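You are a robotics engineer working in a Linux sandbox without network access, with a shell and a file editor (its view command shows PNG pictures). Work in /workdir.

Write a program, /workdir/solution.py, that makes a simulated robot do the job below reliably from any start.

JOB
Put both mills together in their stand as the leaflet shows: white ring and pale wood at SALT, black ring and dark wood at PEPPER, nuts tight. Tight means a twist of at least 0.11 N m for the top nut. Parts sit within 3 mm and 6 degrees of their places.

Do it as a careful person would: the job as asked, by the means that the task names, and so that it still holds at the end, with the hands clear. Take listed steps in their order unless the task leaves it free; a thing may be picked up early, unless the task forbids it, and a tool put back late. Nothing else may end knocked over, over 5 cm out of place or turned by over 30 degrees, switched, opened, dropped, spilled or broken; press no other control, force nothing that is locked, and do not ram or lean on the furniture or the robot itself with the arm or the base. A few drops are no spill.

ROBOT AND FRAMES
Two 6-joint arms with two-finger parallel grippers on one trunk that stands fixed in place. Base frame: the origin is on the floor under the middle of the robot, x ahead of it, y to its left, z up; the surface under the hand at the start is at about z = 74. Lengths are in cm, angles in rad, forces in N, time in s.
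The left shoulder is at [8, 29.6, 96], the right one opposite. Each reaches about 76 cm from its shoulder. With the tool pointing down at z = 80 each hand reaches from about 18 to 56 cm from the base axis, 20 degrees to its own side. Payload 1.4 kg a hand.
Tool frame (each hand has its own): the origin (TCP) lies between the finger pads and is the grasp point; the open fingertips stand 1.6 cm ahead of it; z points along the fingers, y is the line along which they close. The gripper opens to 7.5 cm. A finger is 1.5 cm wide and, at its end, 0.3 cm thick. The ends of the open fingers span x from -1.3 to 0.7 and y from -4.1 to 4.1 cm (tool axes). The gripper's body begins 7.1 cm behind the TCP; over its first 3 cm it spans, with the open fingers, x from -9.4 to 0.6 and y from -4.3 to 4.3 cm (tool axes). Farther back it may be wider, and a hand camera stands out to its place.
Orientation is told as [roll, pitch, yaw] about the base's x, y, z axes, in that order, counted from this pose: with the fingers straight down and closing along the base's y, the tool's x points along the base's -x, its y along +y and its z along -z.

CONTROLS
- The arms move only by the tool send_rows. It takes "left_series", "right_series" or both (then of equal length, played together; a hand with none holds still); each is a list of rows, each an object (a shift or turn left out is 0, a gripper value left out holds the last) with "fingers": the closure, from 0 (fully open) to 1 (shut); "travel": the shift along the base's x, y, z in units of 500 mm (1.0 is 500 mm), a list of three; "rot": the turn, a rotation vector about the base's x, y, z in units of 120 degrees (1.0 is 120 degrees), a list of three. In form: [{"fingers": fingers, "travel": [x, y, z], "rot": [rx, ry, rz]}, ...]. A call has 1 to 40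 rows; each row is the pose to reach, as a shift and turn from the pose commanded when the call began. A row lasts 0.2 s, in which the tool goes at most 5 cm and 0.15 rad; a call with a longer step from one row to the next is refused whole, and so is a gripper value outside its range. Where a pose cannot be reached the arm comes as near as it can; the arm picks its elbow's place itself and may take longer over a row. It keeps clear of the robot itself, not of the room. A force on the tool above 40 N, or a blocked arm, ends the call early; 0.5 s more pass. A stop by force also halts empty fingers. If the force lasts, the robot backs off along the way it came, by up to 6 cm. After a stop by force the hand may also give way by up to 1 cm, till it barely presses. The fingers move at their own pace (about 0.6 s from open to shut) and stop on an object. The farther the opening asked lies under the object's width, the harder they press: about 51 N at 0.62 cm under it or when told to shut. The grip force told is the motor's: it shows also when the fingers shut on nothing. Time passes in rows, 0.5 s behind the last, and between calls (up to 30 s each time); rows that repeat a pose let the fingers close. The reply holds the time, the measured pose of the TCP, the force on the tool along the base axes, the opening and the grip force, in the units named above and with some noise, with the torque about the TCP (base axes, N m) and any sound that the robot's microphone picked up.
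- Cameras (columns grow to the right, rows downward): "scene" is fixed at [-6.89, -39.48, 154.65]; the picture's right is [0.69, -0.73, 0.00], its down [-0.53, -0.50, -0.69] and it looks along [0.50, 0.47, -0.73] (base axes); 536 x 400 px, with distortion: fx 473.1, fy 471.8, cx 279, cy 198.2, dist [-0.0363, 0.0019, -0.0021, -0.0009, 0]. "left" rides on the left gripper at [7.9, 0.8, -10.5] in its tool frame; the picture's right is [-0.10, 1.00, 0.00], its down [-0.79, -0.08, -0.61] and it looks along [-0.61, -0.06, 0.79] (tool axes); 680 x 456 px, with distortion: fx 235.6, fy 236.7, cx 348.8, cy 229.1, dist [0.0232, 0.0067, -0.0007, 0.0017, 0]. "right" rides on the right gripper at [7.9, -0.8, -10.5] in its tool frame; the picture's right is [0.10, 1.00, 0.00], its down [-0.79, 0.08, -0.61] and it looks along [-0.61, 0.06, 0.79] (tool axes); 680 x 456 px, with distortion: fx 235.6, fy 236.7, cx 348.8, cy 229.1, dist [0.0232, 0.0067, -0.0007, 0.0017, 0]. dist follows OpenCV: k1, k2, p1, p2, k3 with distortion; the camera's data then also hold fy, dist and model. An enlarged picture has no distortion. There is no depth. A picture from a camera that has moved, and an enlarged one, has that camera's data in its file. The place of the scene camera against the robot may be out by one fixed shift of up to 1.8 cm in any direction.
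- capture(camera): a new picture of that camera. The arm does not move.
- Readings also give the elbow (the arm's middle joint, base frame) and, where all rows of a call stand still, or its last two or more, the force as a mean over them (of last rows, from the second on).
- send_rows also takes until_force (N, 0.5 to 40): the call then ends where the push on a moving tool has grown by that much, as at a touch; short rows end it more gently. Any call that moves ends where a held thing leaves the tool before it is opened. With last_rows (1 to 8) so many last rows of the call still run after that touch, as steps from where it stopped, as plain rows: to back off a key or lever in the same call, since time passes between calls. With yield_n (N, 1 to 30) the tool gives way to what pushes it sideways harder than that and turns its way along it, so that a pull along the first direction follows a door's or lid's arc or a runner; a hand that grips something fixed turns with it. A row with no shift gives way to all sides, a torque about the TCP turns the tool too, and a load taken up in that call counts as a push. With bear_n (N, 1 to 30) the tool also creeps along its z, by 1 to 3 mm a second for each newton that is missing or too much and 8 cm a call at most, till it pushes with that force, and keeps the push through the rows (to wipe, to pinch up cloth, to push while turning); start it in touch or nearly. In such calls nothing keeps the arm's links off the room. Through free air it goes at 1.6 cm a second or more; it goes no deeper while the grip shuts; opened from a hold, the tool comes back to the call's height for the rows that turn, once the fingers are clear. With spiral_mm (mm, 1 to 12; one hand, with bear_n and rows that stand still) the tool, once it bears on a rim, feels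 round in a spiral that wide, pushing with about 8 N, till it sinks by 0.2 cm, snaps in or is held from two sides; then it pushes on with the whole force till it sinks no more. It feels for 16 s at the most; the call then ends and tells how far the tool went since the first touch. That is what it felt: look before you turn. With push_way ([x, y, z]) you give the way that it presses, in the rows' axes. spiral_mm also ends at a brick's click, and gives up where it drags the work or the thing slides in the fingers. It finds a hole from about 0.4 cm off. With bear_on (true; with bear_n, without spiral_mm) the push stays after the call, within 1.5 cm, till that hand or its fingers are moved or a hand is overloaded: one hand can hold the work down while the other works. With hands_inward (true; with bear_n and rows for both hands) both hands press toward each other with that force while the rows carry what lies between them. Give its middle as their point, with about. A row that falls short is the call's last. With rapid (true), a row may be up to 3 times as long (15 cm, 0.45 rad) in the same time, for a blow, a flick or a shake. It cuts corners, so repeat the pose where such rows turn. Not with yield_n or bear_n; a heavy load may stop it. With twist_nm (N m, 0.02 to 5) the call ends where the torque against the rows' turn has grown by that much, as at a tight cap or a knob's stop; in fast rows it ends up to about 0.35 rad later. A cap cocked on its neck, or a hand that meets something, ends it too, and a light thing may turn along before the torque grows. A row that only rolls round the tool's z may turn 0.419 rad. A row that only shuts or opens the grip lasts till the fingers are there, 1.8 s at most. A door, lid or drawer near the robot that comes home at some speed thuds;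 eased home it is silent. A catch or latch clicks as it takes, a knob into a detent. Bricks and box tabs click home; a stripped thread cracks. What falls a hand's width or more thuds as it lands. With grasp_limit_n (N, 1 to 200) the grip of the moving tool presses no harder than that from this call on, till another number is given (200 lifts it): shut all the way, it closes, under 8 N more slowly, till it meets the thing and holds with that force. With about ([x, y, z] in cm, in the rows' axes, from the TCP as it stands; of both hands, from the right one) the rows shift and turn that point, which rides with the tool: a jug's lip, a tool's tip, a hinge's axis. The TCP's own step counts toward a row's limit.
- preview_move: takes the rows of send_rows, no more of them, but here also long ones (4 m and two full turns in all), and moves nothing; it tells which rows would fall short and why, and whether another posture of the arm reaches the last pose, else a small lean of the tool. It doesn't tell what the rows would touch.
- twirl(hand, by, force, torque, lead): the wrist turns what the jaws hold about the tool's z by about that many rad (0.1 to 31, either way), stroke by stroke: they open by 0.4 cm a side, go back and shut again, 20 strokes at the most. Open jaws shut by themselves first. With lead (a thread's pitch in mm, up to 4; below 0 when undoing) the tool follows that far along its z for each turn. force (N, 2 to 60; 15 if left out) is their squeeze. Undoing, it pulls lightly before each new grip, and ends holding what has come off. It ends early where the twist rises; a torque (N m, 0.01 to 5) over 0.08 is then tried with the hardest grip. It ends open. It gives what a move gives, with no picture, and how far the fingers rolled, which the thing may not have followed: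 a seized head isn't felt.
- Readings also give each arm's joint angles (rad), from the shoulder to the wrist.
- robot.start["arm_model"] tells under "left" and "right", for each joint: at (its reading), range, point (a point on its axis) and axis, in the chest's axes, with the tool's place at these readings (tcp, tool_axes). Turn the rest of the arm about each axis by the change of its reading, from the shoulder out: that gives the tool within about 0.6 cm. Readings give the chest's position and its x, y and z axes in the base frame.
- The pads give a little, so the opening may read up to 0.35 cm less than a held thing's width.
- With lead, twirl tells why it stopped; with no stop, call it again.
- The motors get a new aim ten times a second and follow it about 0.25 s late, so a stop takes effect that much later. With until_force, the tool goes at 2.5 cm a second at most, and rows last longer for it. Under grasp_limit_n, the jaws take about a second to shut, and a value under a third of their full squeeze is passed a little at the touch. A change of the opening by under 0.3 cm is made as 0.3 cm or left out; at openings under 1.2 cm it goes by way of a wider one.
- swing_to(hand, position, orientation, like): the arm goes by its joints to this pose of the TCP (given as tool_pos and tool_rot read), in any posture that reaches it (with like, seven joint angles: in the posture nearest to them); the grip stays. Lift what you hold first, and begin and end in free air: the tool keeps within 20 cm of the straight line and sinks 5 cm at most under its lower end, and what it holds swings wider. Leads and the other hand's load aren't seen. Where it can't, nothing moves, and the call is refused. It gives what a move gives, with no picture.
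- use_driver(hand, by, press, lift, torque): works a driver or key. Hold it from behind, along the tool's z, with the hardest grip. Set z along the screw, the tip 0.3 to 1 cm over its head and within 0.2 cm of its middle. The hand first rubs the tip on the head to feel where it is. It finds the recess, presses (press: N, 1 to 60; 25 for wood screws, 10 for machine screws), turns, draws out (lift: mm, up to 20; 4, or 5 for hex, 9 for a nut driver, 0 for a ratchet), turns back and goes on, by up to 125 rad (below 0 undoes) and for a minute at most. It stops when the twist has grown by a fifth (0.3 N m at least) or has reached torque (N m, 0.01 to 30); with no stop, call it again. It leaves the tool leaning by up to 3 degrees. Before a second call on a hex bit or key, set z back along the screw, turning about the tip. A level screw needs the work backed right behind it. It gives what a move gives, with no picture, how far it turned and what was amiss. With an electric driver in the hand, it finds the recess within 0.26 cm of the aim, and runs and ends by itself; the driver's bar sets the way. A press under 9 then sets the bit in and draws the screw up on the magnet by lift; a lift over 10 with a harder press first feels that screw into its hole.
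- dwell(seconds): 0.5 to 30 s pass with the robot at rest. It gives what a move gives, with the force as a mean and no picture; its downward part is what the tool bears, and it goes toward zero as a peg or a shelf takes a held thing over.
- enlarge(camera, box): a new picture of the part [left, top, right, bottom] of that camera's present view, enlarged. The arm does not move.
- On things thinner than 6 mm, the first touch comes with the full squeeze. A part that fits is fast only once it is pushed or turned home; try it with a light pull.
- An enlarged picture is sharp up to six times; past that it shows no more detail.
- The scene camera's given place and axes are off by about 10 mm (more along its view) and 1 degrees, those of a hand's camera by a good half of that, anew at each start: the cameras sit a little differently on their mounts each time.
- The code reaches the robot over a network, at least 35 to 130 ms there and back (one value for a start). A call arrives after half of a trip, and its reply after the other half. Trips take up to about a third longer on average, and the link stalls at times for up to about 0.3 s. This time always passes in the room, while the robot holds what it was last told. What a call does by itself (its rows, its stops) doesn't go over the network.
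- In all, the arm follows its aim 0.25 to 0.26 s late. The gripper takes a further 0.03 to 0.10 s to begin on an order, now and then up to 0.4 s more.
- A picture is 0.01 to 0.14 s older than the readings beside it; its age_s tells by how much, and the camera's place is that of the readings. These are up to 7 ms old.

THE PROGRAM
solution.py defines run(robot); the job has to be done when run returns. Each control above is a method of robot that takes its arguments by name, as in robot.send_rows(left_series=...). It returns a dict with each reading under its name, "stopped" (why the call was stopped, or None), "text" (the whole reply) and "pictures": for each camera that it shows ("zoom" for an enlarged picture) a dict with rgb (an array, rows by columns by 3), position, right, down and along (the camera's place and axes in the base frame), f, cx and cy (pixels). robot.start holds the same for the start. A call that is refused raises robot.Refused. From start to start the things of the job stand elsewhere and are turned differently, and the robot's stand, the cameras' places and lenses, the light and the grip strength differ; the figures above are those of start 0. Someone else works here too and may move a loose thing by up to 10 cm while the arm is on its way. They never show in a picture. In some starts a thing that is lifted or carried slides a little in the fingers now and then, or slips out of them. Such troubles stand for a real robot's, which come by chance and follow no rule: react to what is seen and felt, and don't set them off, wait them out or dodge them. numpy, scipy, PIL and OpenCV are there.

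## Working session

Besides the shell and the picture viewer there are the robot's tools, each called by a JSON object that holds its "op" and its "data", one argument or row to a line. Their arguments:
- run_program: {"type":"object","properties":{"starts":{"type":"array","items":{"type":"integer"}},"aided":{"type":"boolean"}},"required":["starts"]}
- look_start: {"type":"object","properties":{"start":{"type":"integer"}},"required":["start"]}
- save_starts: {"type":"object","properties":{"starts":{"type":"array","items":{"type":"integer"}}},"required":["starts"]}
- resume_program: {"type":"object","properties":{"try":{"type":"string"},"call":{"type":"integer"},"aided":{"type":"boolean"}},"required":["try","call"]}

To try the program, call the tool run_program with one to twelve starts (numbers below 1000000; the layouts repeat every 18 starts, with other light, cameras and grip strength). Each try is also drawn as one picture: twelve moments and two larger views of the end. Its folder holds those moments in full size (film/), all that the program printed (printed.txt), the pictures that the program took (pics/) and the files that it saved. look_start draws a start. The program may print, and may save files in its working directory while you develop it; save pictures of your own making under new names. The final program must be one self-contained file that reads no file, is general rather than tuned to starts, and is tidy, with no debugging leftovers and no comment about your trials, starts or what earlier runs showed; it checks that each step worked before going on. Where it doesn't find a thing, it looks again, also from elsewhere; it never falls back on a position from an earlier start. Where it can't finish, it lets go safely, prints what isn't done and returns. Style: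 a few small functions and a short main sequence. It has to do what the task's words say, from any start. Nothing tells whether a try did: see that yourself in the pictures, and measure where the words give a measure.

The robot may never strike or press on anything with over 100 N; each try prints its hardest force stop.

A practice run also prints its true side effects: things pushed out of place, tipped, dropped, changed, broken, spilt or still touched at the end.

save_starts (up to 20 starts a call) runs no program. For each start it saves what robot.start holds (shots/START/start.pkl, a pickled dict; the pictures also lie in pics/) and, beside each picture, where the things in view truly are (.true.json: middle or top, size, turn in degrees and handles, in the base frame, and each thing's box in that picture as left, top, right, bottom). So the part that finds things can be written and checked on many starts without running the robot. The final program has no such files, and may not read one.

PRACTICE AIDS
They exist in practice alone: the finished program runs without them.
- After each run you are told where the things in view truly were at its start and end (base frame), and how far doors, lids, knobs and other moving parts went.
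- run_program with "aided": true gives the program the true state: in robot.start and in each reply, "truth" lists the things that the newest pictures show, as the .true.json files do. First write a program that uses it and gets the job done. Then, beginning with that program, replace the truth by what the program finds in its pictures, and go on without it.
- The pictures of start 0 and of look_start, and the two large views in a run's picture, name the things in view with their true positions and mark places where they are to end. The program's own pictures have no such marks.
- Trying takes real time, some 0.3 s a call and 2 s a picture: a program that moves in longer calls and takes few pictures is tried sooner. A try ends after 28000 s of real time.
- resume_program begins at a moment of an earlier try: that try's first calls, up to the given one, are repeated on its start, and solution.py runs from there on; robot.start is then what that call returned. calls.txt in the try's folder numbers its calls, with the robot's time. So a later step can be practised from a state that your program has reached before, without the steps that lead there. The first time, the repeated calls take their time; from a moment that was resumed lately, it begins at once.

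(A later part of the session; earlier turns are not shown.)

```bash
cd /workdir && cat src/10_geom.py src/20_arm.py
```

```text
from copy import copy
from itertools import islice
from types import SimpleNamespace

import cv2
import numpy as np
from scipy.linalg import block_diag
from scipy.optimize import least_squares
from scipy.spatial import ConvexHull, HalfspaceIntersection
from scipy.spatial.transform import Rotation

# Lengths are in cm and angles in rad. A pose is a 4 x 4 matrix; most helpers also take stacks of them.

TABLE = 74.0
UP = np.array([0.0, 0.0, 1.0])
rad = np.radians
inv = np.linalg.inv
norm = np.linalg.norm


def shift(x=0.0, y=0.0, z=0.0):
    xyz = np.stack(np.broadcast_arrays(x, y, z), -1)
    T = np.tile(np.eye(4), xyz.shape[:-1] + (1, 1))
    T[..., :3, 3] = xyz
    return T


def spin(axis, angle):
    """A turn about the x (0), y (1) or z (2) axis."""
    i, j = (axis + 1) % 3, (axis + 2) % 3
    T = np.tile(np.eye(4), np.shape(angle) + (1, 1))
    T[..., i, i] = T[..., j, j] = np.cos(angle)
    T[..., j, i] = np.sin(angle)
    T[..., i, j] = -np.sin(angle)
    return T


def from_twist(v):
    """The pose of a shift v[:3] and a rotation vector v[3:]."""
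    v = np.asarray(v, float)
    T = shift(v[..., 0], v[..., 1], v[..., 2])
    T[..., :3, :3] = Rotation.from_rotvec(v[..., 3:].reshape(-1, 3)).as_matrix().reshape(v.shape[:-1] + (3, 3))
    return T


def to_twist(T):
    turn = Rotation.from_matrix(T[..., :3, :3].reshape(-1, 3, 3)).as_rotvec()
    return np.concatenate([T[..., :3, 3], turn.reshape(T.shape[:-2] + (3,))], -1)


def carry(T, points):
    """Points given in the frame T, in T's parent frame."""
    return points @ np.swapaxes(T[..., :3, :3], -1, -2) + T[..., None, :3, 3]


def adjoint(T):
    """Maps a small twist in the frame T to the same motion in T's parent frame."""
    R, p = T[:3, :3], T[:3, 3]
    return np.block([[R, np.cross(p, R.T).T], [np.zeros((3, 3)), R]])


def jacobian(function, x, step=1e-4):
    here = function(x)
    return np.stack([(function(x + step * d) - here) / step for d in np.eye(len(x))], -1)


def unit(v):
    return v / (norm(v, axis=-1, keepdims=True) + 1e-12)


def grid(*axes):
    return np.stack(np.meshgrid(*axes, indexing="ij"), -1).reshape(-1, len(axes))


def wrap(angle, period=2 * np.pi):
    return (angle + period / 2) % period - period / 2


def upright(foot, yaw):
    return shift(*np.moveaxis(np.asarray(foot, float), -1, 0)) @ spin(2, yaw)


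def yaw_of(T):
    return np.arctan2(T[..., 1, 0], T[..., 0, 0])


FINGERS_DOWN = spin(1, np.pi)


def hand_pose(position, heading, tilt):
    """The tool with level jaws, its fingers raised by tilt from straight down towards heading."""
    return upright(position, heading) @ spin(1, -tilt) @ FINGERS_DOWN


# ---------------------------------------------------------------- kinematics

SHOULDERS = {"left": np.array([6.0, 30.0, 96.0]), "right": np.array([6.0, -30.0, 96.0])}
UPPER_ARM, FOREARM, WRIST, ELBOW_BEND = 26.40, 25.22, 7.39, 0.2402
FLANGE_TO_TOOL = FINGERS_DOWN @ shift(4.39, 0, 16.64)
JOINT_AXES = (2, 1, 1, 1, 0, 2)
LINKS = (shift(), shift(2), shift(z=UPPER_ARM) @ spin(1, -ELBOW_BEND),
         shift(z=FOREARM) @ spin(1, ELBOW_BEND - np.pi), shift(z=-WRIST), shift())
JOINT_LOW = np.array([-2.5, -1.536, 0.035, -1.536, -1.536, -2.059])
JOINT_HIGH = np.array([2.5, 2.059, 3.054, 1.536, 1.536, 2.059])


def joint_frames(side, q, links=LINKS):
    """The frames of the six joints and, last, of the tool."""
    frames = [shift(*SHOULDERS[side])]
    for j, axis in enumerate(JOINT_AXES):
        frames.append(frames[-1] @ links[j] @ spin(axis, q[..., j]))
    return frames[1:] + [frames[-1] @ FLANGE_TO_TOOL]


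def joint_angles(side, T, least_bend=0.0):
    """Joint angles for tool poses, and how much of the arm's stretch is left (negative: out of reach)."""
    flange = T @ inv(FLANGE_TO_TOOL)
    x, y, z = np.moveaxis(flange[..., :3, 3] - SHOULDERS[side], -1, 0)
    heading = np.arctan2(y, x)
    M = spin(2, -heading) @ flange
    pitch = np.arctan2(M[..., 0, 2], M[..., 2, 2])
    sway = np.arcsin(np.clip(-M[..., 1, 2], -1, 1))
    roll = np.arctan2(M[..., 1, 0], M[..., 1, 1])
    out, up = np.hypot(x, y) - 2 + WRIST * np.sin(pitch), z + WRIST * np.cos(pitch)
    span = np.hypot(out, up)
    elbow = np.arccos(np.clip((span ** 2 - UPPER_ARM ** 2 - FOREARM ** 2) / (2 * UPPER_ARM * FOREARM), -1, np.cos(least_bend)))
    lift = np.arctan2(out, up) - np.arctan2(FOREARM * np.sin(elbow), UPPER_ARM + FOREARM * np.cos(elbow))
    wrist = np.pi + pitch - lift - elbow - ELBOW_BEND
    return np.stack([heading, lift, elbow + ELBOW_BEND, wrist, sway, roll], -1), UPPER_ARM + FOREARM - span


# ---------------------------------------------------------------- arms

# The readings' errors: shift and turn of the arm's foot, six joint offsets, sag of four joints, and a shift
# and turn of the tool on its flange. ERROR_MEAN and ERROR_SPREAD are what is assumed before measuring.
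ERROR_MEAN = np.r_[np.zeros(12), -0.007, 0, -0.004, -0.007, np.zeros(6)]
ERROR_SPREAD = np.r_[1.2, 1.2, 0.8, 0.012, 0.015, 0.003, 0.008, 0.008, 0.008, 0.05, 0.05, 0.06,
                     [0.004] * 4, [0.05] * 3, [0.005] * 3]
SHOULDER_PLAY = 0.0022
DEAD_ZONE = np.array([0.0035, 0.008, 0.0075, 0.005, 0.005, 0.005])
DEAD_ZONE_PER_CM = np.array([0, 0.00036, 0, 0, 0, 0])
LEAST_BEND = 0.41  # a straighter arm shakes
FULL_OPENING = 7.5


def true_pose(side, reading, errors, slack=0.0):
    """Where the tool is when the motors tell the pose reading; slack (-1 to 1) is the first joint's play."""
    q = joint_angles(side, reading)[0]
    frames = joint_frames(side, q)
    weight = (frames[5] @ shift(z=-8))[..., :3, 3]
    levers = np.stack([np.cross(frames[j][..., :3, JOINT_AXES[j]], weight - frames[j][..., :3, 3])[..., 2] / length
                       for j, length in ((1, 50), (2, 30), (3, 10), (4, 10))], -1)
    q = q + errors[6:12]
    q[..., 1:5] += errors[12:16] * levers
    q[..., 0] -= SHOULDER_PLAY * slack
    return joint_frames(side, q, (from_twist(errors[:6]),) + LINKS[1:])[-1] @ from_twist(errors[16:])


def displaced(T, step):
    """T moved by step[:3] and turned about its own origin by step[3:], both in base axes."""
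    moved = from_twist(step)
    moved[..., :3, :3] = moved[..., :3, :3] @ T[..., :3, :3]
    moved[..., :3, 3] += T[..., :3, 3]
    return moved


def displacement(start, end):
    step = to_twist(end @ inv(start))
    step[..., :3] = end[..., :3, 3] - start[..., :3, 3]
    return step


def straight(start, end, step=1.0, turn=0.06):
    """Poses along the straight way from start (left out) to end."""
    way = displacement(start, end)
    count = int(max(norm(way[:3]) / step, norm(way[3:]) / turn)) + 1
    return displaced(start, np.linspace(0, 1, count + 1)[1:, None] * way)


def lead(side, q, trend):
    """How far the aim of the joints has to run ahead of them for friction to let them follow the trend."""
    reach = norm(joint_frames(side, q)[-1][..., :2, 3] - SHOULDERS[side][:2], axis=-1)
    dead_zone = DEAD_ZONE + np.maximum(reach - 33, 0)[..., None] * DEAD_ZONE_PER_CM
    return dead_zone * np.tanh(trend / 0.003)


class Trouble(Exception):
    """A step did not work."""


class Link:
    """The robot, with its newest readings."""

    def __init__(self, robot):
        self.robot, self.now = robot, dict(robot.start)
        self.arms = [Arm(self, side) for side in SHOULDERS]

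    def call(self, control, **arguments):
        reply = getattr(self.robot, control)(**arguments)
        self.now.update(reply)
        return reply


class Arm:
    """One arm with its camera. Poses are true poses, as far as the calibration knows them."""

    def __init__(self, link, side):
        self.link, self.side = link, side
        self.errors, self.slack, self.ahead = ERROR_MEAN.copy(), 0.0, np.zeros(6)
        self.lens = link.now["pictures"][side]
        self.given_mount = inv(self.reading) @ camera_pose(self.lens)
        self.mount = self.given_mount.copy()
        self.table_tint, self.held, self.hold, self.in_hand = None, None, None, None

    @property
    def other(self):
        return self.link.arms[self is self.link.arms[0]]

    def read(self, name):
        return self.link.now[f"{self.side}_{name}"]

    @property
    def reading(self):
        T = shift(*self.read("tool_pos"))
        T[:3, :3] = Rotation.from_euler("xyz", self.read("tool_rot")).as_matrix()
        return T @ FINGERS_DOWN

    @property
    def pose(self):
        return true_pose(self.side, self.reading, self.errors, self.slack)

    @property
    def width(self):
        return self.read("width")

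    @property
    def joints(self):
        return joint_angles(self.side, self.reading)[0]

    def as_read(self, poses):
        """What the motors tell when the tool is at these poses."""
        reading = poses
        for _ in range(3):
            reading = displaced(reading, displacement(self.as_true(reading), poses))
        return reading

    def as_true(self, readings):
        return true_pose(self.side, readings, self.errors, self.slack)

    def joints_for(self, poses):
        return joint_angles(self.side, self.as_read(poses), LEAST_BEND)[0]

    def pose_at(self, q):
        return self.as_true(joint_frames(self.side, q)[-1])

    def send(self, steps, fingers=None, **options):
        """Plays rows (shift and turn from the present aim); tells whether they ended at a rising twist or fell short."""
        rows = [dict(travel=(s[:3] / 50).tolist(), rot=(s[3:] / rad(120)).tolist()) for s in steps]
        if fingers is not None:
            rows = [dict(row, fingers=fingers) for row in rows]
        before = self.joints[0]
        reply = self.link.call("send_rows", **{self.side + "_series": rows}, **options)
        self.slack = float(np.clip(self.slack + (self.joints[0] - before) / SHOULDER_PLAY, -1, 1))
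        stop = reply["stopped"] or ""
        ending = "twist" if "torque grew" in stop else "short" if "short by" in reply["text"] else None
        if ending or stop:
            self.ahead = np.zeros(6)
        if stop and ending != "twist":
            raise Trouble(f"the {self.side} arm was stopped ({stop})")
        return ending

    def drive(self, path, touching=False, **options):
        """Takes the joints along the path, aiming ahead by what friction holds back. Unless the hand touches
        something, a part of the miss is put down to the load and allowed for from then on."""
        way = np.vstack([self.joints] * 3 + [path])
        aims = path + lead(self.side, path, way[3:] - way[:-3])
        corners = joint_frames(self.side, np.vstack([self.joints + self.ahead, aims]))[-1]
        poses = np.concatenate([corners[:1]] + [straight(a, b, 4.5, 0.14) for a, b in zip(corners, corners[1:])])
        for first in range(0, len(poses) - 1, 40):
            ending = self.send(displacement(poses[first], poses[first + 1:first + 41]), **options)
            if ending:
                return ending
        self.ahead = aims[-1] - self.joints - (0 if touching else 0.35) * (path[-1] - self.joints)
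        return None

    def follow(self, poses, **options):
        return self.drive(self.joints_for(poses), **options)

    def move(self, goal, step=1.2, **options):
        return self.follow(straight(self.pose, goal, step), **options)

    @property
    def part_pose(self):
        return self.pose @ self.in_hand

    def holding(self, poses):
        """The tool's poses that have the held part at these poses."""
        return poses @ inv(self.in_hand)

    def relax(self):
        """Stops pushing on whatever the hand touches."""
        self.drive(self.joints[None], touching=True)

    def settle(self, goal, point, within, tries=10):
        """Corrects till the given point of the tool is within that distance, sideways, of its place at the goal.
        Every move misses a little; small misses are mended with the three big joints alone."""
        for _ in range(tries):
            off = displacement(self.pose @ shift(*point), goal @ shift(*point))
            if norm(off[:2]) < within and abs(off[2]) < within + 0.15 and norm(off[3:]) < 0.018:
                return True
            q = self.joints
            if norm(off[3:]) > 0.014:
                change = self.joints_for(goal) - q
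            else:
                slope = jacobian(lambda q: carry(self.pose_at(q), np.array([point]))[0], q)[:, :3]
                change = np.r_[np.linalg.solve(slope.T @ slope + 9 * np.eye(3), slope.T @ off[:3]), 0, 0, 0]
            change[0] += SHOULDER_PLAY * np.tanh(abs(change[0]) / 0.002) * (np.sign(change[0]) - self.slack)
            self.drive((q + change)[None])
        return False

    def open_to(self, width):
        self.send(np.zeros((2, 6)), fingers=float(np.clip(1 - width / FULL_OPENING, 0, 1)))

    def grip(self, force):
        self.send(np.zeros((3, 6)), fingers=1.0, grasp_limit_n=force)

    def enlarge(self, middle, share):
        """A picture without distortion of that share of the camera's view; middle runs from 0 to 1."""
        middle = np.clip(middle, share / 2, 1 - share / 2)
        box = np.r_[middle - share / 2, middle + share / 2] * np.tile(self.lens["rgb"].shape[1::-1], 2)
        reply = self.link.call("enlarge", camera=self.side, box=box.round(1).tolist())
        return View(reply["pictures"]["zoom"], self.pose @ self.mount, self)

    def look(self, point, size):
        """A picture of a field size cm high round the point."""
        lens, (x, y, z) = self.lens, carry(inv(self.pose @ self.mount), np.array([point]))[0]
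        ray = np.array([x, y]) / max(z, 1.0)
        ray *= 1 + lens["dist"][0] * (ray @ ray) + lens["dist"][1] * (ray @ ray) ** 2
        share = lens["f"] * size * norm([x, y, z]) / max(z, 1.0) ** 2 / len(lens["rgb"])
        return self.enlarge((lens["f"] * ray + [lens["cx"], lens["cy"]]) / lens["rgb"].shape[1::-1], np.clip(share, 1 / 6, 1))
```

```bash
cd /workdir && cat src/25_shapes.py src/30_vision.py
```

```text
# ---------------------------------------------------------------- shapes
# A shape tells its edges as seen from an eye in its own frame: points, their tangents and, where that is
# known, the direction in which the picture gets brighter.

def polyline(corners, spacing):
    """Points at about the spacing along a line through the corners, and their tangents."""
    corners = np.asarray(corners, float)
    steps = np.diff(corners, axis=0)
    length = np.r_[0, np.cumsum(norm(steps, axis=1))]
    count = max(1, int(length[-1] / spacing))
    at = (np.arange(count) + 0.5) * length[-1] / count
    piece = np.searchsorted(length, at) - 1
    tangents = unit(steps)[piece]
    return corners[piece] + tangents * (at - length[piece])[:, None], tangents


def square(half, centre):
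    return centre + half * np.array([[1, 1, 0], [-1, 1, 0], [-1, -1, 0], [1, -1, 0], [1, 1, 0]])


def joined(pieces):
    return tuple(np.concatenate(column) for column in zip(*pieces))


class StandShape:
    """The stand; its origin is the middle of its top."""
    HALF, CORNER, SOCKET_HALF, PLATE, HEIGHT = (11.2, 5.2), 1.84, 1.266, 0.76, 2.0
    middle, radius, spacing = np.zeros(3), HALF[0], 0.25

    def __init__(self, sockets):
        self.sockets = sockets

    def edges(self, eye, spacing):
        angles = np.linspace(0, np.pi / 2, 9) + np.pi / 2 * np.arange(4)[:, None]
        centres = np.array([[1, 1], [-1, 1], [-1, -1], [1, -1]]) * np.subtract(self.HALF, self.CORNER)
        rim = (centres[:, None] + self.CORNER * np.dstack([np.cos(angles), np.sin(angles)])).reshape(-1, 2)
        points, tangents = polyline(np.c_[rim, np.zeros(len(rim))][np.r_[:len(rim), 0]], spacing)
        inward = np.cross(UP, tangents)
        pieces = [(points, tangents, inward)]
        facing = ((points - eye) * inward).sum(1) > 0.2 * eye[2]
        pieces.append((points[facing] - self.PLATE * UP, tangents[facing], inward[facing]))
        for socket in self.sockets:
            points, tangents = polyline(square(self.SOCKET_HALF, socket), spacing / 1.5)
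            pieces.append((points, tangents, np.cross(tangents, UP)))
        return joined(pieces)


class Fingers:
    """The two fingers in the tool's frame: wedges whose flat inner faces are width apart."""
    FRONT, TIP, BASE = 0.62, 1.6, -6.3
    BACK = np.array([[-0.55, 1.55], [-2.1, -0.2], [-9.4, -5.3], [-9.4, -6.3]])
    THICKNESS = np.array([[0.275, 1.6], [0.735, -1.0], [2.4, -5.8]])
    middle, spacing = np.zeros(3), 0.05

    def __init__(self, width):
        self.half = width / 2

    def back(self, z):
        return np.interp(-z, -self.BACK[:, 1], self.BACK[:, 0])

    def thickness(self, z):
        return np.interp(-z, -self.THICKNESS[:, 1], self.THICKNESS[:, 0])

    def edges(self, eye, spacing):
        pieces = []
        for side in (-1, 1):
            outer = [[self.FRONT, side * (self.half + self.thickness(z)), z] for z in (1.3, -0.8)]
            inner = [[self.back(z), side * self.half, z] for z in (1.35, -0.1)]
            tip = [[x, side * self.half, self.TIP] for x in (0.3, -0.4)]
            end = [[self.FRONT, side * (self.half + y), self.TIP] for y in (0.06, 0.22)]
            for line, brighter in ((outer, (0, side, 0)), (inner, (0, -side, 0)), (tip, UP), (end, UP)):
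                points, tangents = polyline(line, spacing / (3 if line is end else 1))
                pieces.append((points, tangents, np.tile(brighter, (len(points), 1))))
        return joined(pieces)

    def hides(self, eye, points, margin):
        way = points[:, None] + unit(eye - points)[:, None] * np.r_[0:4:0.12, 4:30:0.4][:, None]
        x, y, z = np.moveaxis(way, -1, 0)
        finger = (abs(y) > self.half - margin) & (abs(y) < self.half + self.thickness(z) + margin)
        body = (abs(y) < 4.6) & (z < self.BASE)
        return ((finger | body) & (z < self.TIP + margin) & (z > -20)
                & (x < self.FRONT + margin) & (x > self.back(z) - margin)).any(1)


class Turned:
    """A body of revolution. Its profile runs (radius, height) from the foot up the outside to the top;
    creases are the numbers of the profile's corners that show as a line against the body itself."""
    spacing = 0.04

    def __init__(self, profile, creases=(), bore=0.0):
        self.profile, self.creases, self.bore = np.array(profile, float), creases, bore
        self.radius, self.height = self.profile.max(0)
        self.middle = UP * self.height / 2
        heights = np.linspace(0, self.height, 100)
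        self.heart = UP * np.average(heights, weights=np.interp(heights, *self.profile.T[::-1]) ** 2)

    def rests(self):
        """The poses in which it can rest on the table with its heart over the origin, upright first."""
        section = np.vstack([self.profile, self.profile * [-1, 1]]) - self.heart[1:]
        hull, poses = ConvexHull(section), []
        for ends, (outward, upward, offset) in zip(section[hull.simplices], hull.equations):
            along = ends @ [-upward, outward]
            if outward > -1e-6 and along.min() < -0.2 and along.max() > 0.2:
                poses.append(shift(z=TABLE - offset) @ spin(1, np.arctan2(abs(outward), -upward)) @ shift(*-self.heart))
        return sorted(poses, key=lambda T: -T[2, 2])

    def lying(self):
        return min(self.rests(), key=lambda T: abs(T[2, 2]))

    def hides(self, eye, points, margin):
        rays = unit(eye - points)
        nearest = ((self.middle - points) * rays).sum(1, keepdims=True)
        steps = np.maximum(nearest + np.linspace(-1, 1, 90) * np.hypot(self.radius, self.height / 2), 0.05)
        x, y, z = np.moveaxis(points[:, None] + rays[:, None] * steps[..., None], -1, 0)
        radius = np.interp(z, self.profile[:, 1], self.profile[:, 0])
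        return ((z > -margin) & (z < self.height + margin) & (np.hypot(x, y) < radius + margin)).any(1)

    def edges(self, eye, spacing):
        corners = np.vstack([[0, 0], self.profile, [0, self.height]])
        normals = unit(np.diff(corners, axis=0))[:, ::-1] * [1, -1]
        distance, bearing = np.hypot(*eye[:2]), np.arctan2(eye[1], eye[0])

        def faces_eye(k, angles):
            return (normals[k, 0] * (distance * np.cos(angles - bearing) - corners[k, 0])
                    + normals[k, 1] * (eye[2] - corners[k, 1])) > 0

        def circle(radius, z):
            angles = np.linspace(0, 2 * np.pi, int(2 * np.pi * radius / spacing) + 4, endpoint=False)
            outward = np.c_[np.cos(angles), np.sin(angles), 0 * angles]
            return angles, radius * outward + z * UP, np.cross(UP, outward)

        pieces = []
        for k in range(1, len(corners) - 1):
            angles, points, tangents = circle(*corners[k])
            below, above = faces_eye(k - 1, angles), faces_eye(k, angles)
            keep = (below != above) | (below & above & (k - 1 in self.creases))
            pieces.append((points[keep], tangents[keep]))
            if abs(normals[k, 0]) > 0.05:
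                cosine = (corners[k, 0] - normals[k, 1] / normals[k, 0] * (eye[2] - corners[k, 1])) / distance
                for angle in bearing + np.array([-1, 1]) * np.arccos(cosine) if abs(cosine) < 1 else ():
                    ends = corners[k:k + 2, [0, 0, 1]] * [np.cos(angle), np.sin(angle), 1]
                    pieces.append(polyline(ends, spacing))
        if self.bore and eye[2] > self.height + 0.1 * distance:
            pieces.append(circle(self.bore, self.height)[1:])
        points, tangents = joined(pieces)
        keep = ~self.hides(eye, points, -0.02)
        return points[keep], tangents[keep], np.zeros((keep.sum(), 3))


class Spindle(Turned):
    """A turned rod, burr and flange on a square foot, which takes the place of the profile's first piece."""

    def __init__(self, profile, creases, half, chamfer):
        super().__init__(profile, creases)
        self.half, self.chamfer, self.flange = half, chamfer, self.profile[1, 1]
        self.foot = SimpleNamespace(edges=self.foot_edges, middle=np.zeros(3), spacing=self.spacing)

    def foot_edges(self, eye, spacing):
        corners = square(self.half, UP * self.chamfer)
        facing = (corners[:-1] + corners[1:])[:, :2] @ eye[:2] > 2 * self.half ** 2 + 0.3 * norm(eye[:2])
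        lines = [corners[k:k + 2] for k in range(4) if facing[k]]
        lines += [[corners[k], [*corners[k, :2], self.flange]] for k in range(4) if facing[k] != facing[k - 1]]
        points, tangents = joined([polyline(line, spacing) for line in lines or [corners]])
        keep = ~self.hides(eye, points, 0.0)
        return points[keep], tangents[keep], np.zeros((keep.sum(), 3))

    def edges(self, eye, spacing):
        turned = super().edges(eye, spacing)
        keep = turned[0][:, 2] > self.flange - 0.01
        return joined([[column[keep] for column in turned], self.foot_edges(eye, spacing)])


# The sockets stand off the middle, away from the words; as these are read, SALT is on the left, at -x.
SOCKETS = np.array([[-5.8, 0.6, 0], [5.8, 0.6, 0]])
STAND, STAND_TURNED, STAND_OUTLINE = StandShape(SOCKETS), StandShape(-SOCKETS), StandShape([])
SPINDLE = Spindle([(1.0, 0.0), (1.0, 0.81), (1.75, 0.81), (1.75, 1.11), (1.25, 1.11), (1.25, 1.5), (0.6, 2.7),
                   (0.3, 2.7), (0.3, 15.02), (0.18, 15.2)], creases=(3,), half=1.205, chamfer=0.12)
RING = Turned([(1.77, 0.0), (1.9, 0.05), (1.9, 1.4), (1.75, 1.6)], creases=(3,), bore=1.31)
BARREL = Turned([(2.57, 0.0), (2.69, 0.22), (2.69, 2.03), (2.15, 4.95), (2.095, 5.7), (2.15, 6.32), (2.49, 8.78),
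                 (2.44, 9.6), (2.29, 9.8)], bore=1.33)
HEAD = Turned([(0.935, 0.0), (1.11, 0.19), (1.11, 0.8), (2.1, 0.8), (2.57, 1.59), (2.595, 2.77), (2.415, 3.26),
               (1.69, 4.26), (1.4, 4.4)], bore=0.335)
NUT = Turned([(0.535, 0.0), (1.077, 0.305), (1.077, 1.41), (0.8, 1.8)], creases=(3,))


# ---------------------------------------------------------------- fitting outlines to pictures

def camera_pose(picture):
    T = shift(*picture["position"])
    T[:3, :3] = Rotation.from_matrix(np.transpose([picture[k] for k in ("right", "down", "along")])).as_matrix()
    return T


def blur(image, sigma):
    return cv2.GaussianBlur(image, (0, 0), sigma)


def sample(image, pixels, outside=0.0):
    """The image at pixel positions (an array of rows x columns x 2), interpolated."""
    return cv2.remap(image, pixels.astype(np.float32), None, cv2.INTER_LINEAR, borderValue=(outside,) * 3)


def tints(rgb):
    """Colours in units of how much the table's own colour varies."""
    red, green, blue = np.moveaxis(np.log(rgb + 8), -1, 0)
    return np.stack([(green - red) / 0.04, (green - blue) / 0.09, green / 0.8], -1)


class View:
    """A picture, with the pose of its camera and the fingers of both hands as they then were."""

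    def __init__(self, picture, pose, arm):
        self.rgb = np.asarray(picture["rgb"], np.float32)
        self.f, self.centre = picture["f"], np.array([picture["cx"], picture["cy"]])
        self.pose, self.size, self.table_tint = pose, np.array(self.rgb.shape[1::-1]), arm.table_tint
        self.fingers = [(Fingers(hand.width), hand.pose) for hand in (arm, arm.other)]
        red, green, blue = np.moveaxis(self.rgb, -1, 0)
        self.features = blur(np.dstack([(red + green + blue) / 3, 1.5 * (red - green), 0.7 * (green - blue)]), 0.8)

    @property
    def eye(self):
        return self.pose[:3, 3]

    def project(self, points):
        local = carry(inv(self.pose), points)
        return self.centre + self.f * local[..., :2] / np.maximum(local[..., 2:], 0.1)

    def rays(self, pixels):
        local = np.concatenate([(pixels - self.centre) / self.f, np.ones(pixels.shape[:-1] + (1,))], -1)
        return local @ self.pose[:3, :3].T

    def at_height(self, pixels, z):
        rays = self.rays(pixels)
        return self.eye + rays * ((z - self.eye[2]) / np.minimum(rays[..., 2], -1e-3))[..., None]

    def shows(self, pixels, border=4):
        return np.all((pixels > border) & (pixels < self.size - 1 - border), -1)

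    def covered(self):
        """1 where the picture shows something other than the table, else 0."""
        return (norm(tints(blur(self.rgb, 1.3)) - self.table_tint, axis=-1) > 1.2).astype(np.float32)

    def edge_field(self, tolerance):
        """Direction of the edges within the tolerance (pixels) as cosine and sine of twice their angle."""
        smooth = blur(self.features, 0.5 + tolerance / 4)
        dy, dx = np.gradient(smooth, axis=(0, 1))
        xx, yy, xy = (blur((a * b).sum(-1), tolerance / 2) for a, b in ((dx, dx), (dy, dy), (dx, dy)))
        return np.dstack([xx - yy, 2 * xy]) / (xx + yy + (6 / (1 + tolerance / 2)) ** 2)[..., None]


class Trace:
    """The visible edges of a shape at the pose T in a view, and how they move with a small change of T."""

    def __init__(self, view, shape, T, hiders=()):
        eye = carry(inv(T), view.eye[None])[0]
        self.scale = view.f / max(carry(inv(view.pose) @ T, shape.middle[None])[0, 2], 1.0)
        points, tangents, brighter = shape.edges(eye, max(5 / self.scale, shape.spacing))
        world = carry(T, points)
        keep = view.shows(view.project(world))
        for hider, place in hiders:
            keep &= ~hider.hides(carry(inv(place), view.eye[None])[0], carry(inv(place), world), 0.12)
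        self.visible = keep.mean() if len(keep) else 0.0
        points, tangents, brighter, world = points[keep], tangents[keep], brighter[keep], world[keep]
        self.points, self.pixels = points, view.project(world)

        def flow(direction):
            return (view.project(world + 1e-3 * direction @ T[:3, :3].T) - self.pixels) * 1e3

        self.along = unit(flow(tangents))
        self.normals = self.along[:, ::-1] * [1, -1]
        self.polarity = np.sign(np.round((flow(brighter) * self.normals).sum(-1), 3))
        self.flows = np.stack([flow(a) for a in np.eye(3)] + [flow(np.cross(a, points)) for a in np.eye(3)], -1)
        self.slopes = np.einsum("nk,nkj->nj", self.normals, self.flows)

    def peaks(self, view, reach):
        """Edges across the trace within reach: their offsets in pixels and strengths from 0 to 1."""
        offsets = np.arange(-reach - 2, reach + 2.1)
        lines = self.pixels[:, None] + offsets[:, None] * self.normals[:, None]
        values = np.mean([sample(view.features, lines + k * self.along[:, None], np.nan) for k in (-1.5, 0, 1.5)], 0)
        change = np.nan_to_num(values[:, 2:] - values[:, :-2]) / 2
        power = norm(change, axis=-1)
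        before, here, after = power[:, :-2], power[:, 1:-1], power[:, 2:]
        where = offsets[2:-2] + np.clip(0.5 * (before - after) / (before - 2 * here + after - 1e-6), -0.5, 0.5)
        proper = (here >= before) & (here > after) & (change[:, 1:-1, 0] * self.polarity[:, None] >= 0)
        return where, proper * here ** 2 / (here ** 2 + 2.0 ** 2)


def seek(view, shape, T, cov, hiders):
    """Slides the shape's outline over the picture, and tries its two most uncertain other changes, as far as
    cov allows. Returns the pose that best meets edges, and how near that is in pixels."""
    trace = Trace(view, shape, T, hiders)
    if len(trace.pixels) < 12:
        return T, 0.0
    flow = trace.flows.mean(0)
    slide = flow @ cov @ flow.T + np.eye(2)
    gain = cov @ flow.T @ inv(slide)
    root = np.linalg.cholesky(cov - gain @ flow @ cov + 1e-12 * np.eye(6))
    _, sizes, modes = np.linalg.svd(trace.slopes @ root / np.sqrt(len(trace.pixels)), full_matrices=False)
    tolerance = float(np.clip(max(sizes[0] / 4, sizes[1] / 2, norm(sizes[2:])), 1.5, 9))
    stride = int(max(1, tolerance * 0.7))
    rx, ry = (np.clip(3.5 * np.sqrt(np.diag(slide)), 4, 220) // stride * stride).astype(int)
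    field = np.pad(view.edge_field(tolerance), ((ry, ry), (rx, rx), (0, 0)))
    shifts = np.dstack(np.meshgrid(np.arange(-rx, rx + 1, stride), np.arange(-ry, ry + 1, stride)))
    unlikely = np.einsum("abi,ij,abj->ab", shifts, inv(slide), shifts)
    points, normals = trace.points[::len(trace.points) // 80 + 1], trace.normals[::len(trace.points) // 80 + 1]
    directions = np.c_[normals[:, 0] ** 2 - normals[:, 1] ** 2, 2 * normals.prod(1)].astype(np.float32)
    counts = np.minimum(np.round(1.5 * sizes[:2] / tolerance - 0.3), (6, 3))
    best = (-np.inf, T)
    for amounts in grid(*(np.arange(-n, n + 1) * 3 / (n + 0.5) for n in counts)):
        change = root @ modes[:2].T @ amounts
        pixels = np.clip(view.project(carry(T @ from_twist(change), points)).round().astype(int), 0, view.size - 1)
        score = sum(field[v:v + 2 * ry + 1:stride, u:u + 2 * rx + 1:stride] @ direction
                    for (u, v), direction in zip(pixels, directions))
        score = score / len(points) - 0.004 * (unlikely + amounts @ amounts)
        if score.max() > best[0]:
            best = score.max(), T @ from_twist(change + gain @ shifts.reshape(-1, 2)[score.argmax()])
    return best[1], tolerance


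class Fit:
    """The pose of a shape that lays its outline on the picture's edges, starting from the pose T whose
    uncertainty (shift and turn in its own axes) is cov. quality is the share of the outline that was met."""

    def __init__(self, view, shape, T, cov, hiders=()):
        self.pose, self.cov, self.information, self.quality, self.visible = T, cov, np.zeros((6, 6)), 0.0, 0.0
        pose, tolerance = seek(view, shape, T, cov, hiders)
        for width in np.geomspace(max(1.5 * tolerance, 1.0), 0.8, 5):
            trace = Trace(view, shape, pose, hiders)
            if len(trace.pixels) < 12:
                return
            where, strength = trace.peaks(view, int(3 * width + 2))
            noise = max(width, 0.012 * trace.scale) ** 2 * max(1.0, len(where) / 60)
            before, step = to_twist(inv(T) @ pose), np.zeros(6)
            for _ in range(6):
                share = strength * np.exp(-0.5 * ((where - (trace.slopes @ step)[:, None]) / width) ** 2)
                share /= share.sum(1, keepdims=True) + 0.1
                information = (trace.slopes.T * share.sum(1)) @ trace.slopes / noise
                pull = trace.slopes.T @ (share * where).sum(1) / noise - inv(cov) @ before
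                step = np.linalg.solve(information + inv(cov), pull)
            pose = pose @ from_twist(step)
        near = abs(where - (trace.slopes @ step)[:, None]) < max(1.2, 0.025 * trace.scale)
        self.pose, self.information, self.cov = pose, information, inv(information + inv(cov))
        self.quality, self.visible = (strength * near).max(1).mean(), trace.visible


def spread(*deviations):
    return np.diag(np.square(np.hstack(deviations)))


def loose(pose, pivot, shifts, turns):
    """The uncertainty of a pose that may be shifted along the pivot's axes and turned about them."""
    lever = adjoint(inv(pose) @ pivot)
    return lever @ spread(shifts, turns) @ lever.T


class Guess:
    """Where a shape is thought to be; radius is that of the piece whose size in a picture tells its distance."""
    MET, SURE, GOOD = 0.55, 0.66, 0.78

    def __init__(self, shape, pose, cov, radius=None):
        self.shape, self.pose, self.cov, self.radius, self.qualities = shape, pose, cov, radius or shape.radius, []

    @property
    def middle(self):
        return carry(self.pose, self.shape.middle[None])[0]

    @property
    def quality(self):
        return max(self.qualities, default=0)

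    def blur_error(self, view):
        """The shift along the line of sight that the blur of an outline can feign, in the shape's own axes."""
        sight = self.middle - view.eye
        return (0.05 * unit(sight) + 0.7 * sight * (sight @ view.pose[:3, 2]) / (view.f * self.radius)) @ self.pose[:3, :3]


def measure(views, guesses, hiders):
    """Corrects the guesses so that they fit the views; hiders(view, guess) tells what may be in the way.
    The first view's camera is trusted. Each further one may be a little off, by the same for all guesses."""
    size, cov = 6 * len(guesses), block_diag(*[guess.cov for guess in guesses])
    for rank, view in enumerate(map(copy, views)):
        anchor, doubt = shift(*guesses[0].middle), 1.0 if rank else 0.01
        cov = block_diag(cov[:size, :size], doubt ** 2 * spread([0.25] * 3, [0.005] * 3))
        for k, guess in enumerate(guesses):
            slope = np.c_[np.eye(size)[6 * k:6 * k + 6], adjoint(inv(guess.pose) @ anchor)]
            sight = np.r_[guess.blur_error(view), 0, 0, 0]
            prior = slope @ cov @ slope.T + np.outer(sight, sight) + spread([0.01] * 3, [0.001] * 3)
            fit = Fit(view, guess.shape, guess.pose, prior, hiders(view, guess))
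            guess.qualities.append(fit.quality)
            if fit.quality > Guess.MET:
                gain = cov @ slope.T @ inv(prior)
                *changes, offset = from_twist((gain @ to_twist(inv(guess.pose) @ fit.pose)).reshape(-1, 6))
                cov = cov - gain @ (prior - fit.cov) @ gain.T
                view.pose = anchor @ inv(anchor @ offset) @ view.pose
                for other, change in zip(guesses, changes):
                    other.pose = other.pose @ change
```

```bash
cd /workdir && cat src/40_calib.py src/50_plan.py src/60_parts.py
```

```text
# ---------------------------------------------------------------- calibration

def measure_mount(arm):
    """Finds how the camera sits on the hand from its pictures of the fingers, and the table's colour in it."""
    arm.table_tint = np.median(tints(arm.enlarge(np.array([0.5, 0.25]), 0.4).rgb), axis=(0, 1))
    turn = adjoint(shift(*arm.mount[:3, 3]))
    cov = turn @ spread([0.55] * 3, [0.009] * 3) @ turn.T
    for width in (2.6, 6.0, 4.0):
        arm.open_to(width)
        view = arm.look(carry(arm.pose, np.array([[-0.3, 0, 0.6]]))[0], 0.67 * (width + 3.5))
        fit = Fit(view, Fingers(arm.width), arm.pose, cov)
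        if fit.quality > 0.6:
            arm.mount = inv(fit.pose) @ view.pose
            cov = fit.cov + spread([0.02] * 3, [0.001] * 3)


def fit_stand(view, pose, cov):
    """Fits the stand both ways round; returns the better fit, and by how much the given way is the better one."""
    rough = Fit(view, STAND_OUTLINE, pose, cov, view.fingers).pose
    fits = [Fit(view, shape, rough, spread([0.2] * 3, [0.015] * 3), view.fingers) for shape in (STAND, STAND_TURNED)]
    return max(fits, key=lambda fit: fit.quality), fits[0].quality - fits[1].quality


class Calibration:
    """Works out the errors of both arms' readings, and where the stand is, from pictures of the stand. It also
    collects the table's colours beside it, and votes on whether the stand is the right way round."""
    NOISE = spread([0.03] * 3, [0.0008] * 3)

    def __init__(self, arms, stand):
        self.arms, self.sights, self.votes, self.tints = arms, [], 0.0, {side: [] for side in SHOULDERS}
        self.mean = np.r_[stand[:2, 3], yaw_of(stand), ERROR_MEAN, ERROR_MEAN]
        self.deviation = np.r_[3.0, 3.0, 0.1, ERROR_SPREAD, ERROR_SPREAD]
        self.x, self.cov = self.mean.copy(), spread(self.deviation)

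    def errors(self, x, side):
        return x[3:].reshape(2, -1)[int(side == "right")]

    def stand(self, x=None):
        x = self.x if x is None else x
        return shift(x[0], x[1], TABLE + STAND.HEIGHT) @ spin(2, x[2])

    def stand_from_tool(self, x, side, reading, slack):
        return inv(true_pose(side, reading, self.errors(x, side), slack)) @ self.stand(x)

    def observe(self, arm):
        """Takes one more picture of the stand into account; tells whether the stand was where it should be."""
        state, back = (arm.side, arm.reading, arm.slack), inv(self.stand()) @ arm.pose
        slope = jacobian(lambda x: to_twist(back @ self.stand_from_tool(x, *state)), self.x)
        noise = adjoint(back) @ self.NOISE @ adjoint(back).T
        doubt = slope @ self.cov @ slope.T + 9 * noise
        view = arm.look(self.stand()[:3, 3], 19 + 3 * np.sqrt(np.trace(doubt[:3, :3])))
        fit, vote = fit_stand(view, self.stand(), doubt)
        if fit.quality < 0.72 or fit.visible < 0.6:
            return False
        self.votes += vote
        self.sights.append((*state, inv(fit.pose) @ arm.pose, inv(np.linalg.cholesky(fit.cov + noise))))
        self.solve()
        beside = view.project(carry(fit.pose, grid(np.arange(-15, 16.0), [-10, -9, 9, 10], [-STAND.HEIGHT])))
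        self.tints[arm.side] += list(tints(sample(view.rgb, beside[None]))[0, view.shows(beside)])
        return True

    def solve(self):
        groups = [(side, *map(np.array, zip(*[s[1:] for s in self.sights if s[0] == side])))
                  for side in {s[0] for s in self.sights}]

        def misfit(z):
            x = self.mean + z * self.deviation
            rows = [np.einsum("nij,nj->ni", whiten, to_twist(seen @ self.stand_from_tool(x, side, reading, slack)))
                    for side, reading, slack, seen, whiten in groups]
            return np.r_[np.concatenate(rows).ravel(), z]

        result = least_squares(misfit, (self.x - self.mean) / self.deviation, loss="soft_l1", f_scale=2.5, max_nfev=6)
        self.x = self.mean + result.x * self.deviation
        self.cov = inv(result.jac.T @ result.jac) * np.outer(self.deviation, self.deviation)
        for arm in self.arms:
            arm.errors = self.errors(self.x, arm.side)


def calibration_poses(arm, stand, count):
    """Poses high over the table that show the stand, in postures as different as can be."""
    heading = np.arctan2(*(stand - SHOULDERS[arm.side])[1::-1])
    turn, reach, z, aim, tilt, roll = np.random.default_rng(0).uniform(
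        [-0.35, 25, 95, -1.0, -0.1, -0.2], [0.35, 58, 102, 1.0, 0.8, 0.2], (4000, 6)).T
    places = np.c_[SHOULDERS[arm.side][:2] + reach[:, None] * np.c_[np.cos(heading + turn), np.sin(heading + turn)], z]
    poses = hand_pose(places, heading + turn + aim, tilt) @ spin(2, roll)
    q, room = joint_room(arm, poses)
    x, y, depth = carry(inv(poses @ arm.mount), stand[None])[:, 0].T
    good = (room > 1) & (abs(x / depth) < 0.6) & (abs(y / depth + 0.48) < 0.2) & (depth > 0)
    good &= (poses @ arm.mount)[:, 2, 3] - stand[2] > 0.55 * depth
    poses, q = poses[good], q[good] * [2, 1, 1, 1, 1, 0.7]
    chosen = [norm(q - q.mean(0), axis=1).argmin()]
    while len(chosen) < count:
        chosen.append(norm(q[:, None] - q[chosen], axis=-1).min(1).argmax())
    return poses[chosen]


# ---------------------------------------------------------------- keeping clear of things

def hand_balls(width):
    """Balls (x, y, z, radius in the tool's frame) that cover the fingers, the gripper's body and the camera."""
    fingers, balls = Fingers(width), []
    for z in (1.45, 0.4, -0.8, -2.0, -3.3, -4.6, -5.8):
        back, thickness = fingers.back(z), fingers.thickness(z)
        faces = fingers.half + np.array([0.15, thickness - 0.15] if thickness > 0.6 else [thickness / 2])
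        balls.append(grid(np.linspace(0.47, back + 0.15, int(2 - back / 1.4)), np.r_[faces, -faces], [z], [0.15]))
    balls += [grid(np.linspace(-9, 0.2, 7), np.linspace(-4.2, 4.2, 7), [-6.7], [0.4]),
              grid(np.linspace(-8.2, -0.6, 3), np.linspace(-3.2, 3.2, 3), [-8.6], [1.6]),
              grid([-4.39], [0], [-12.5, -15.5, -18.5], [3.6]),
              grid([0.5, 2.5, 4.5, 6.5], [0], [-11.7], [1.1]),
              grid([8.6], [-0.8, 0.8], [-11.4], [1.6])]
    return np.vstack(balls)


def arm_balls(side, q):
    """Balls along the forearm and the wrist."""
    elbow, wrist, swivel = (frame[..., None, :3, 3] for frame in joint_frames(side, q)[2:5])
    centres = np.concatenate([elbow + (wrist - elbow) * np.linspace(0, 1, 6)[:, None], swivel], -2)
    return np.concatenate([centres, np.full(centres.shape[:-1] + (1,), 4.5)], -1)


def placed_balls(poses, balls):
    centres = carry(poses, balls[:, :3])
    return np.concatenate([centres, np.broadcast_to(balls[:, 3:], centres.shape[:-1] + (1,))], -1)


def block(T, half):
    """A box about the pose T as planes (outward normal, distance)."""
    normals = np.vstack([T[:3, :3].T, -T[:3, :3].T])
    return np.c_[normals, normals @ T[:3, 3] + np.r_[half, half]]


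BEAM = block(shift(4.75, 0, 81), (11.75, 45.5, 7))
TRUNK = [[-6, 0, 4, 200], [6, 30, 7, 102], [6, -30, 7, 102]]


class Obstacles:
    """Upright posts (x, y, radius, top), convex blocks, balls and the table."""

    def __init__(self, posts, blocks, balls):
        self.posts, self.blocks, self.balls = np.reshape(posts, (-1, 4)), blocks, np.reshape(balls, (-1, 4))

    def distance(self, balls, table=True):
        """The least gap for each set of balls. The table is known so well that it needs hardly any."""
        centres, radii = balls[..., :3].astype(np.float32), balls[..., 3]
        gap = np.full(radii.shape, np.inf)
        for x, y, radius, top in self.posts:
            beside, above = np.hypot(centres[..., 0] - x, centres[..., 1] - y) - radius, centres[..., 2] - top
            gap = np.minimum(gap, np.where((beside > 0) & (above > 0), np.hypot(beside, above), np.maximum(beside, above)))
        for planes in self.blocks:
            gap = np.minimum(gap, (centres @ planes[:, :3].T - planes[:, 3]).max(-1))
        low, high = centres.reshape(-1, 3).min(0), centres.reshape(-1, 3).max(0)
        for ball in self.balls:
            if norm(np.clip(ball[:3], low, high) - ball[:3]) < ball[3] + 12:
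                gap = np.minimum(gap, norm(centres - ball[:3], axis=-1) - ball[3])
        over_table = centres[..., 2] - radii - TABLE if table else np.inf
        return np.minimum(gap - radii, np.where(over_table > 0.15, over_table + 2.5, over_table)).min(-1)


def joint_room(arm, poses):
    """Joint angles for the poses, and how far these are from the arm's limits (about in cm; negative: beyond)."""
    q, stretch = joint_angles(arm.side, arm.as_read(poses))
    return q, np.minimum(stretch - 1.3, 15 * (np.minimum(q - JOINT_LOW, JOINT_HIGH - q).min(-1) - 0.04))


def clearance(arm, poses, balls, obstacles, q=None):
    q = joint_angles(arm.side, poses)[0] if q is None else q
    return obstacles.distance(np.concatenate([placed_balls(poses, balls), arm_balls(arm.side, q)], -2))


def swing(arm, start, end, step=1.5):
    """Poses from start (left out) to end with the joints turning evenly."""
    q = arm.joints_for(np.array([start, end]))
    fine = q[0] + np.linspace(0, 1, 13)[:, None] * (q[1] - q[0])
    tools = joint_frames(arm.side, fine)[-1]
    legs = displacement(tools[:-1], tools[1:])
    count = int(12 * max(norm(legs[:, :3], axis=1).max() / step, norm(legs[:, 3:], axis=1).max() / (0.035 * step))) + 1
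    q = q[0] + np.linspace(0, 1, count + 1)[1:, None] * (q[1] - q[0])
    return arm.pose_at(q)


def stopovers(arm, T):
    """The pose T and poses in reach above it and towards the shoulder."""
    back = unit((SHOULDERS[arm.side] - T[:3, 3]) * [1, 1, 0])
    heights = [T[2, 3] + 5] + [z for z in (92, 98, 104, 110) if z > T[2, 3] + 7]
    steps = np.array([np.r_[back * pull + UP * (z - T[2, 3]), 0, 0, 0] for z in heights for pull in (0, 5, 12, 22)])
    poses = displaced(T, steps)
    return [T, *poses[joint_room(arm, poses)[1] > 0]]


def find_way(arm, goal, balls, obstacles):
    """A clear way from the tool's pose to the goal as a list of corners, or None. The gap to the obstacles has to
    grow away from both ends, up to a margin that is as wide as can be had."""
    start = arm.pose
    ends = np.array([start, goal])
    at_ends, known = clearance(arm, ends, balls, obstacles), {}
    outs, ins = stopovers(arm, start), stopovers(arm, goal)

    def is_clear(a, b, margin, slope):
        key = (a.tobytes(), b.tobytes())
        if key not in known:
            poses = swing(arm, a, b)
            known[key] = clearance(arm, poses, balls, obstacles), norm(poses[:, None, :3, 3] - ends[:, :3, 3], axis=-1)
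        gaps, away = known[key]
        return np.all(gaps >= np.minimum(margin, (at_ends - 0.25 + slope * away).min(1)))

    ways = sorted(([start, a, b, goal] for a in outs for b in ins),
                  key=lambda way: norm(np.diff([T[:3, 3] for T in way], axis=0), axis=1).sum())
    for margin, slope in ((7.0, 0.3), (3.0, 0.1), (1.2, 0.1)):
        for way in ways:
            if all(is_clear(way[k], way[k + 1], margin, slope) for k in (0, 2, 1)):
                return [T for k, T in enumerate(way) if k == 0 or T is not way[k - 1]]
    return None


def travel(arm, goal, balls, obstacles):
    """Goes to the goal round the obstacles; tells whether it got there."""
    way = find_way(arm, goal, balls, obstacles)
    if way is None:
        return False
    legs = [swing(arm, a, b, 3.0 if norm(a[:3, 3] - b[:3, 3]) > 12 else 2.0) for a, b in zip(way, way[1:])]
    return not arm.follow(np.concatenate([np.concatenate([leg, leg[-1:]]) for leg in legs]))


# ---------------------------------------------------------------- the parts and the ways to hold them

class Hold:
    """A way to hold a part: at a height over its foot, by a point of the tool, with the fingers at an angle to its
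    axis (0 is from its top) and the camera towards its foot unless flipped. pose is the part's in the tool's frame."""

    def __init__(self, height, point, angle, flip, cost):
        self.point, self.cost = np.array(point), cost
        self.pose = inv(hand_pose(UP * height, 0.0, rad(angle)) @ spin(2, flip) @ shift(*-self.point))


class Kind:
    """A kind of part. It goes into the mill with the main hold, where it is so wide, at one of the angles, the best
    first; the spare holds are for a part that lies or is far away. Three heights of its foot in the mill: at entry
    it meets the mill, at gate it has to go into a close fit, and at seat it is home."""

    def __init__(self, name, shape, force, width, main, angles, spares, entry, gate, seat):
        self.name, self.shape, self.force, self.entry, self.gate, self.seat = name, shape, force, entry, gate, seat
        self.width, self.opening = width, FULL_OPENING if width > 4 else width + 2.4
        heights = np.linspace(0, shape.height, int(shape.height / 0.8) + 1)
        self.balls = np.array([[0, 0, z, np.interp(z, *shape.profile.T[::-1])] for z in heights])
        self.mill_holds = [Hold(*main, angle, 0.0, 0.1 * rank) for rank, angle in enumerate(angles)]
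        spares = [main] + [(height, (0, 0, depth)) for height, depth in spares]
        others = [Hold(*place, angle, flip, 0.6 + 0.15 * rank + 0.003 * angle) for rank, place in enumerate(spares)
                  for flip in (0.0, np.pi) for angle in (20, 35, 45, 52, 60, 68, 76, 90, 105, 120, 135, 145, 160)]
        self.holds = self.mill_holds + [hold for hold in others if self.clears_palm(hold)]

    def clears_palm(self, hold):
        x, _, z = carry(hold.pose, self.balls[:, :3]).T
        return not np.any((z < Fingers.BASE + 0.4) & (x > -9.8) & (x < 1.0))


TIP = 90.4
KINDS = SPINDLES, RINGS, BARRELS, HEADS, NUTS = (
    Kind("spindle", SPINDLE, 30, 0.5, (9.5, (-0.2, 0, 0.3)), (40, 30, 50, 20, 58), [(4.5, 0.9), (7, 1.1), (11, 1.2)], 76.0, 76.0, 75.2),
    Kind("ring", RING, 15, 3.65, (1.2, (0, 0, 1.0)), (45, 38, 30, 49), [(0.4, 1.0)], TIP, None, 76.3),
    Kind("barrel", BARREL, 30, 4.7, (8.8, (-0.4, 0, 0)), (45, 52, 38, 58, 30, 20), [(8.7, 0.9), (5.5, 0.9), (1.2, 0.9)], TIP, 77.9, 76.0),
    Kind("head", HEAD, 25, 5.1, (2.3, (-0.2, 0, 0.4)), (38, 45, 30, 20, 50), [(3.3, 1.1), (1.9, 1.0)], TIP, TIP, 85.0),
    Kind("nut", NUT, 20, 2.07, (1.25, (0, 0, 0.9)), (25, 32, 18, 38, 44, 48), [(0.65, 1.0), (1.0, 1.15)], TIP, TIP, 89.4))
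COLOURED = (RINGS, BARRELS, HEADS)


class Part:
    """A part, with the pose of its foot; pale is None for those that are alike in both mills."""

    def __init__(self, kind, pale, pose):
        self.kind, self.pale, self.pose = kind, pale, pose

    @property
    def foot(self):
        return self.pose[:3, 3]

    @property
    def middle(self):
        return carry(self.pose, self.kind.shape.middle[None])[0]

    @property
    def stands(self):
        return self.pose[2, 2] > 0.97

    def posts(self):
        if not self.stands:
            balls = placed_balls(self.pose, self.kind.balls)
            return [[x, y, r, z + r] for x, y, z, r in balls[np.r_[1:len(balls):2, -1]]]
        x, y, z = self.foot
        if self.kind is SPINDLES:
            return [[x, y, 1.75, z + 2.9], [x, y, 0.4, z + SPINDLE.height]]
        return [[x, y, self.kind.shape.radius, z + self.kind.shape.height]]


def resting(shape, pose, play):
    """A guess for a shape at rest that may have been shifted by about play; one that lies may lean on something."""
    give = 0 if abs(pose[2, 2]) > 0.97 else min(play, 0.7)
    turns = (0.003 + 0.09 * give, 0.003 + 0.09 * give, 0.03 + 0.2 * give)
    return Guess(shape, pose, loose(pose, shift(*carry(pose, shape.heart[None])[0]), (play, play, 0.08 + 0.3 * give), turns))
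```

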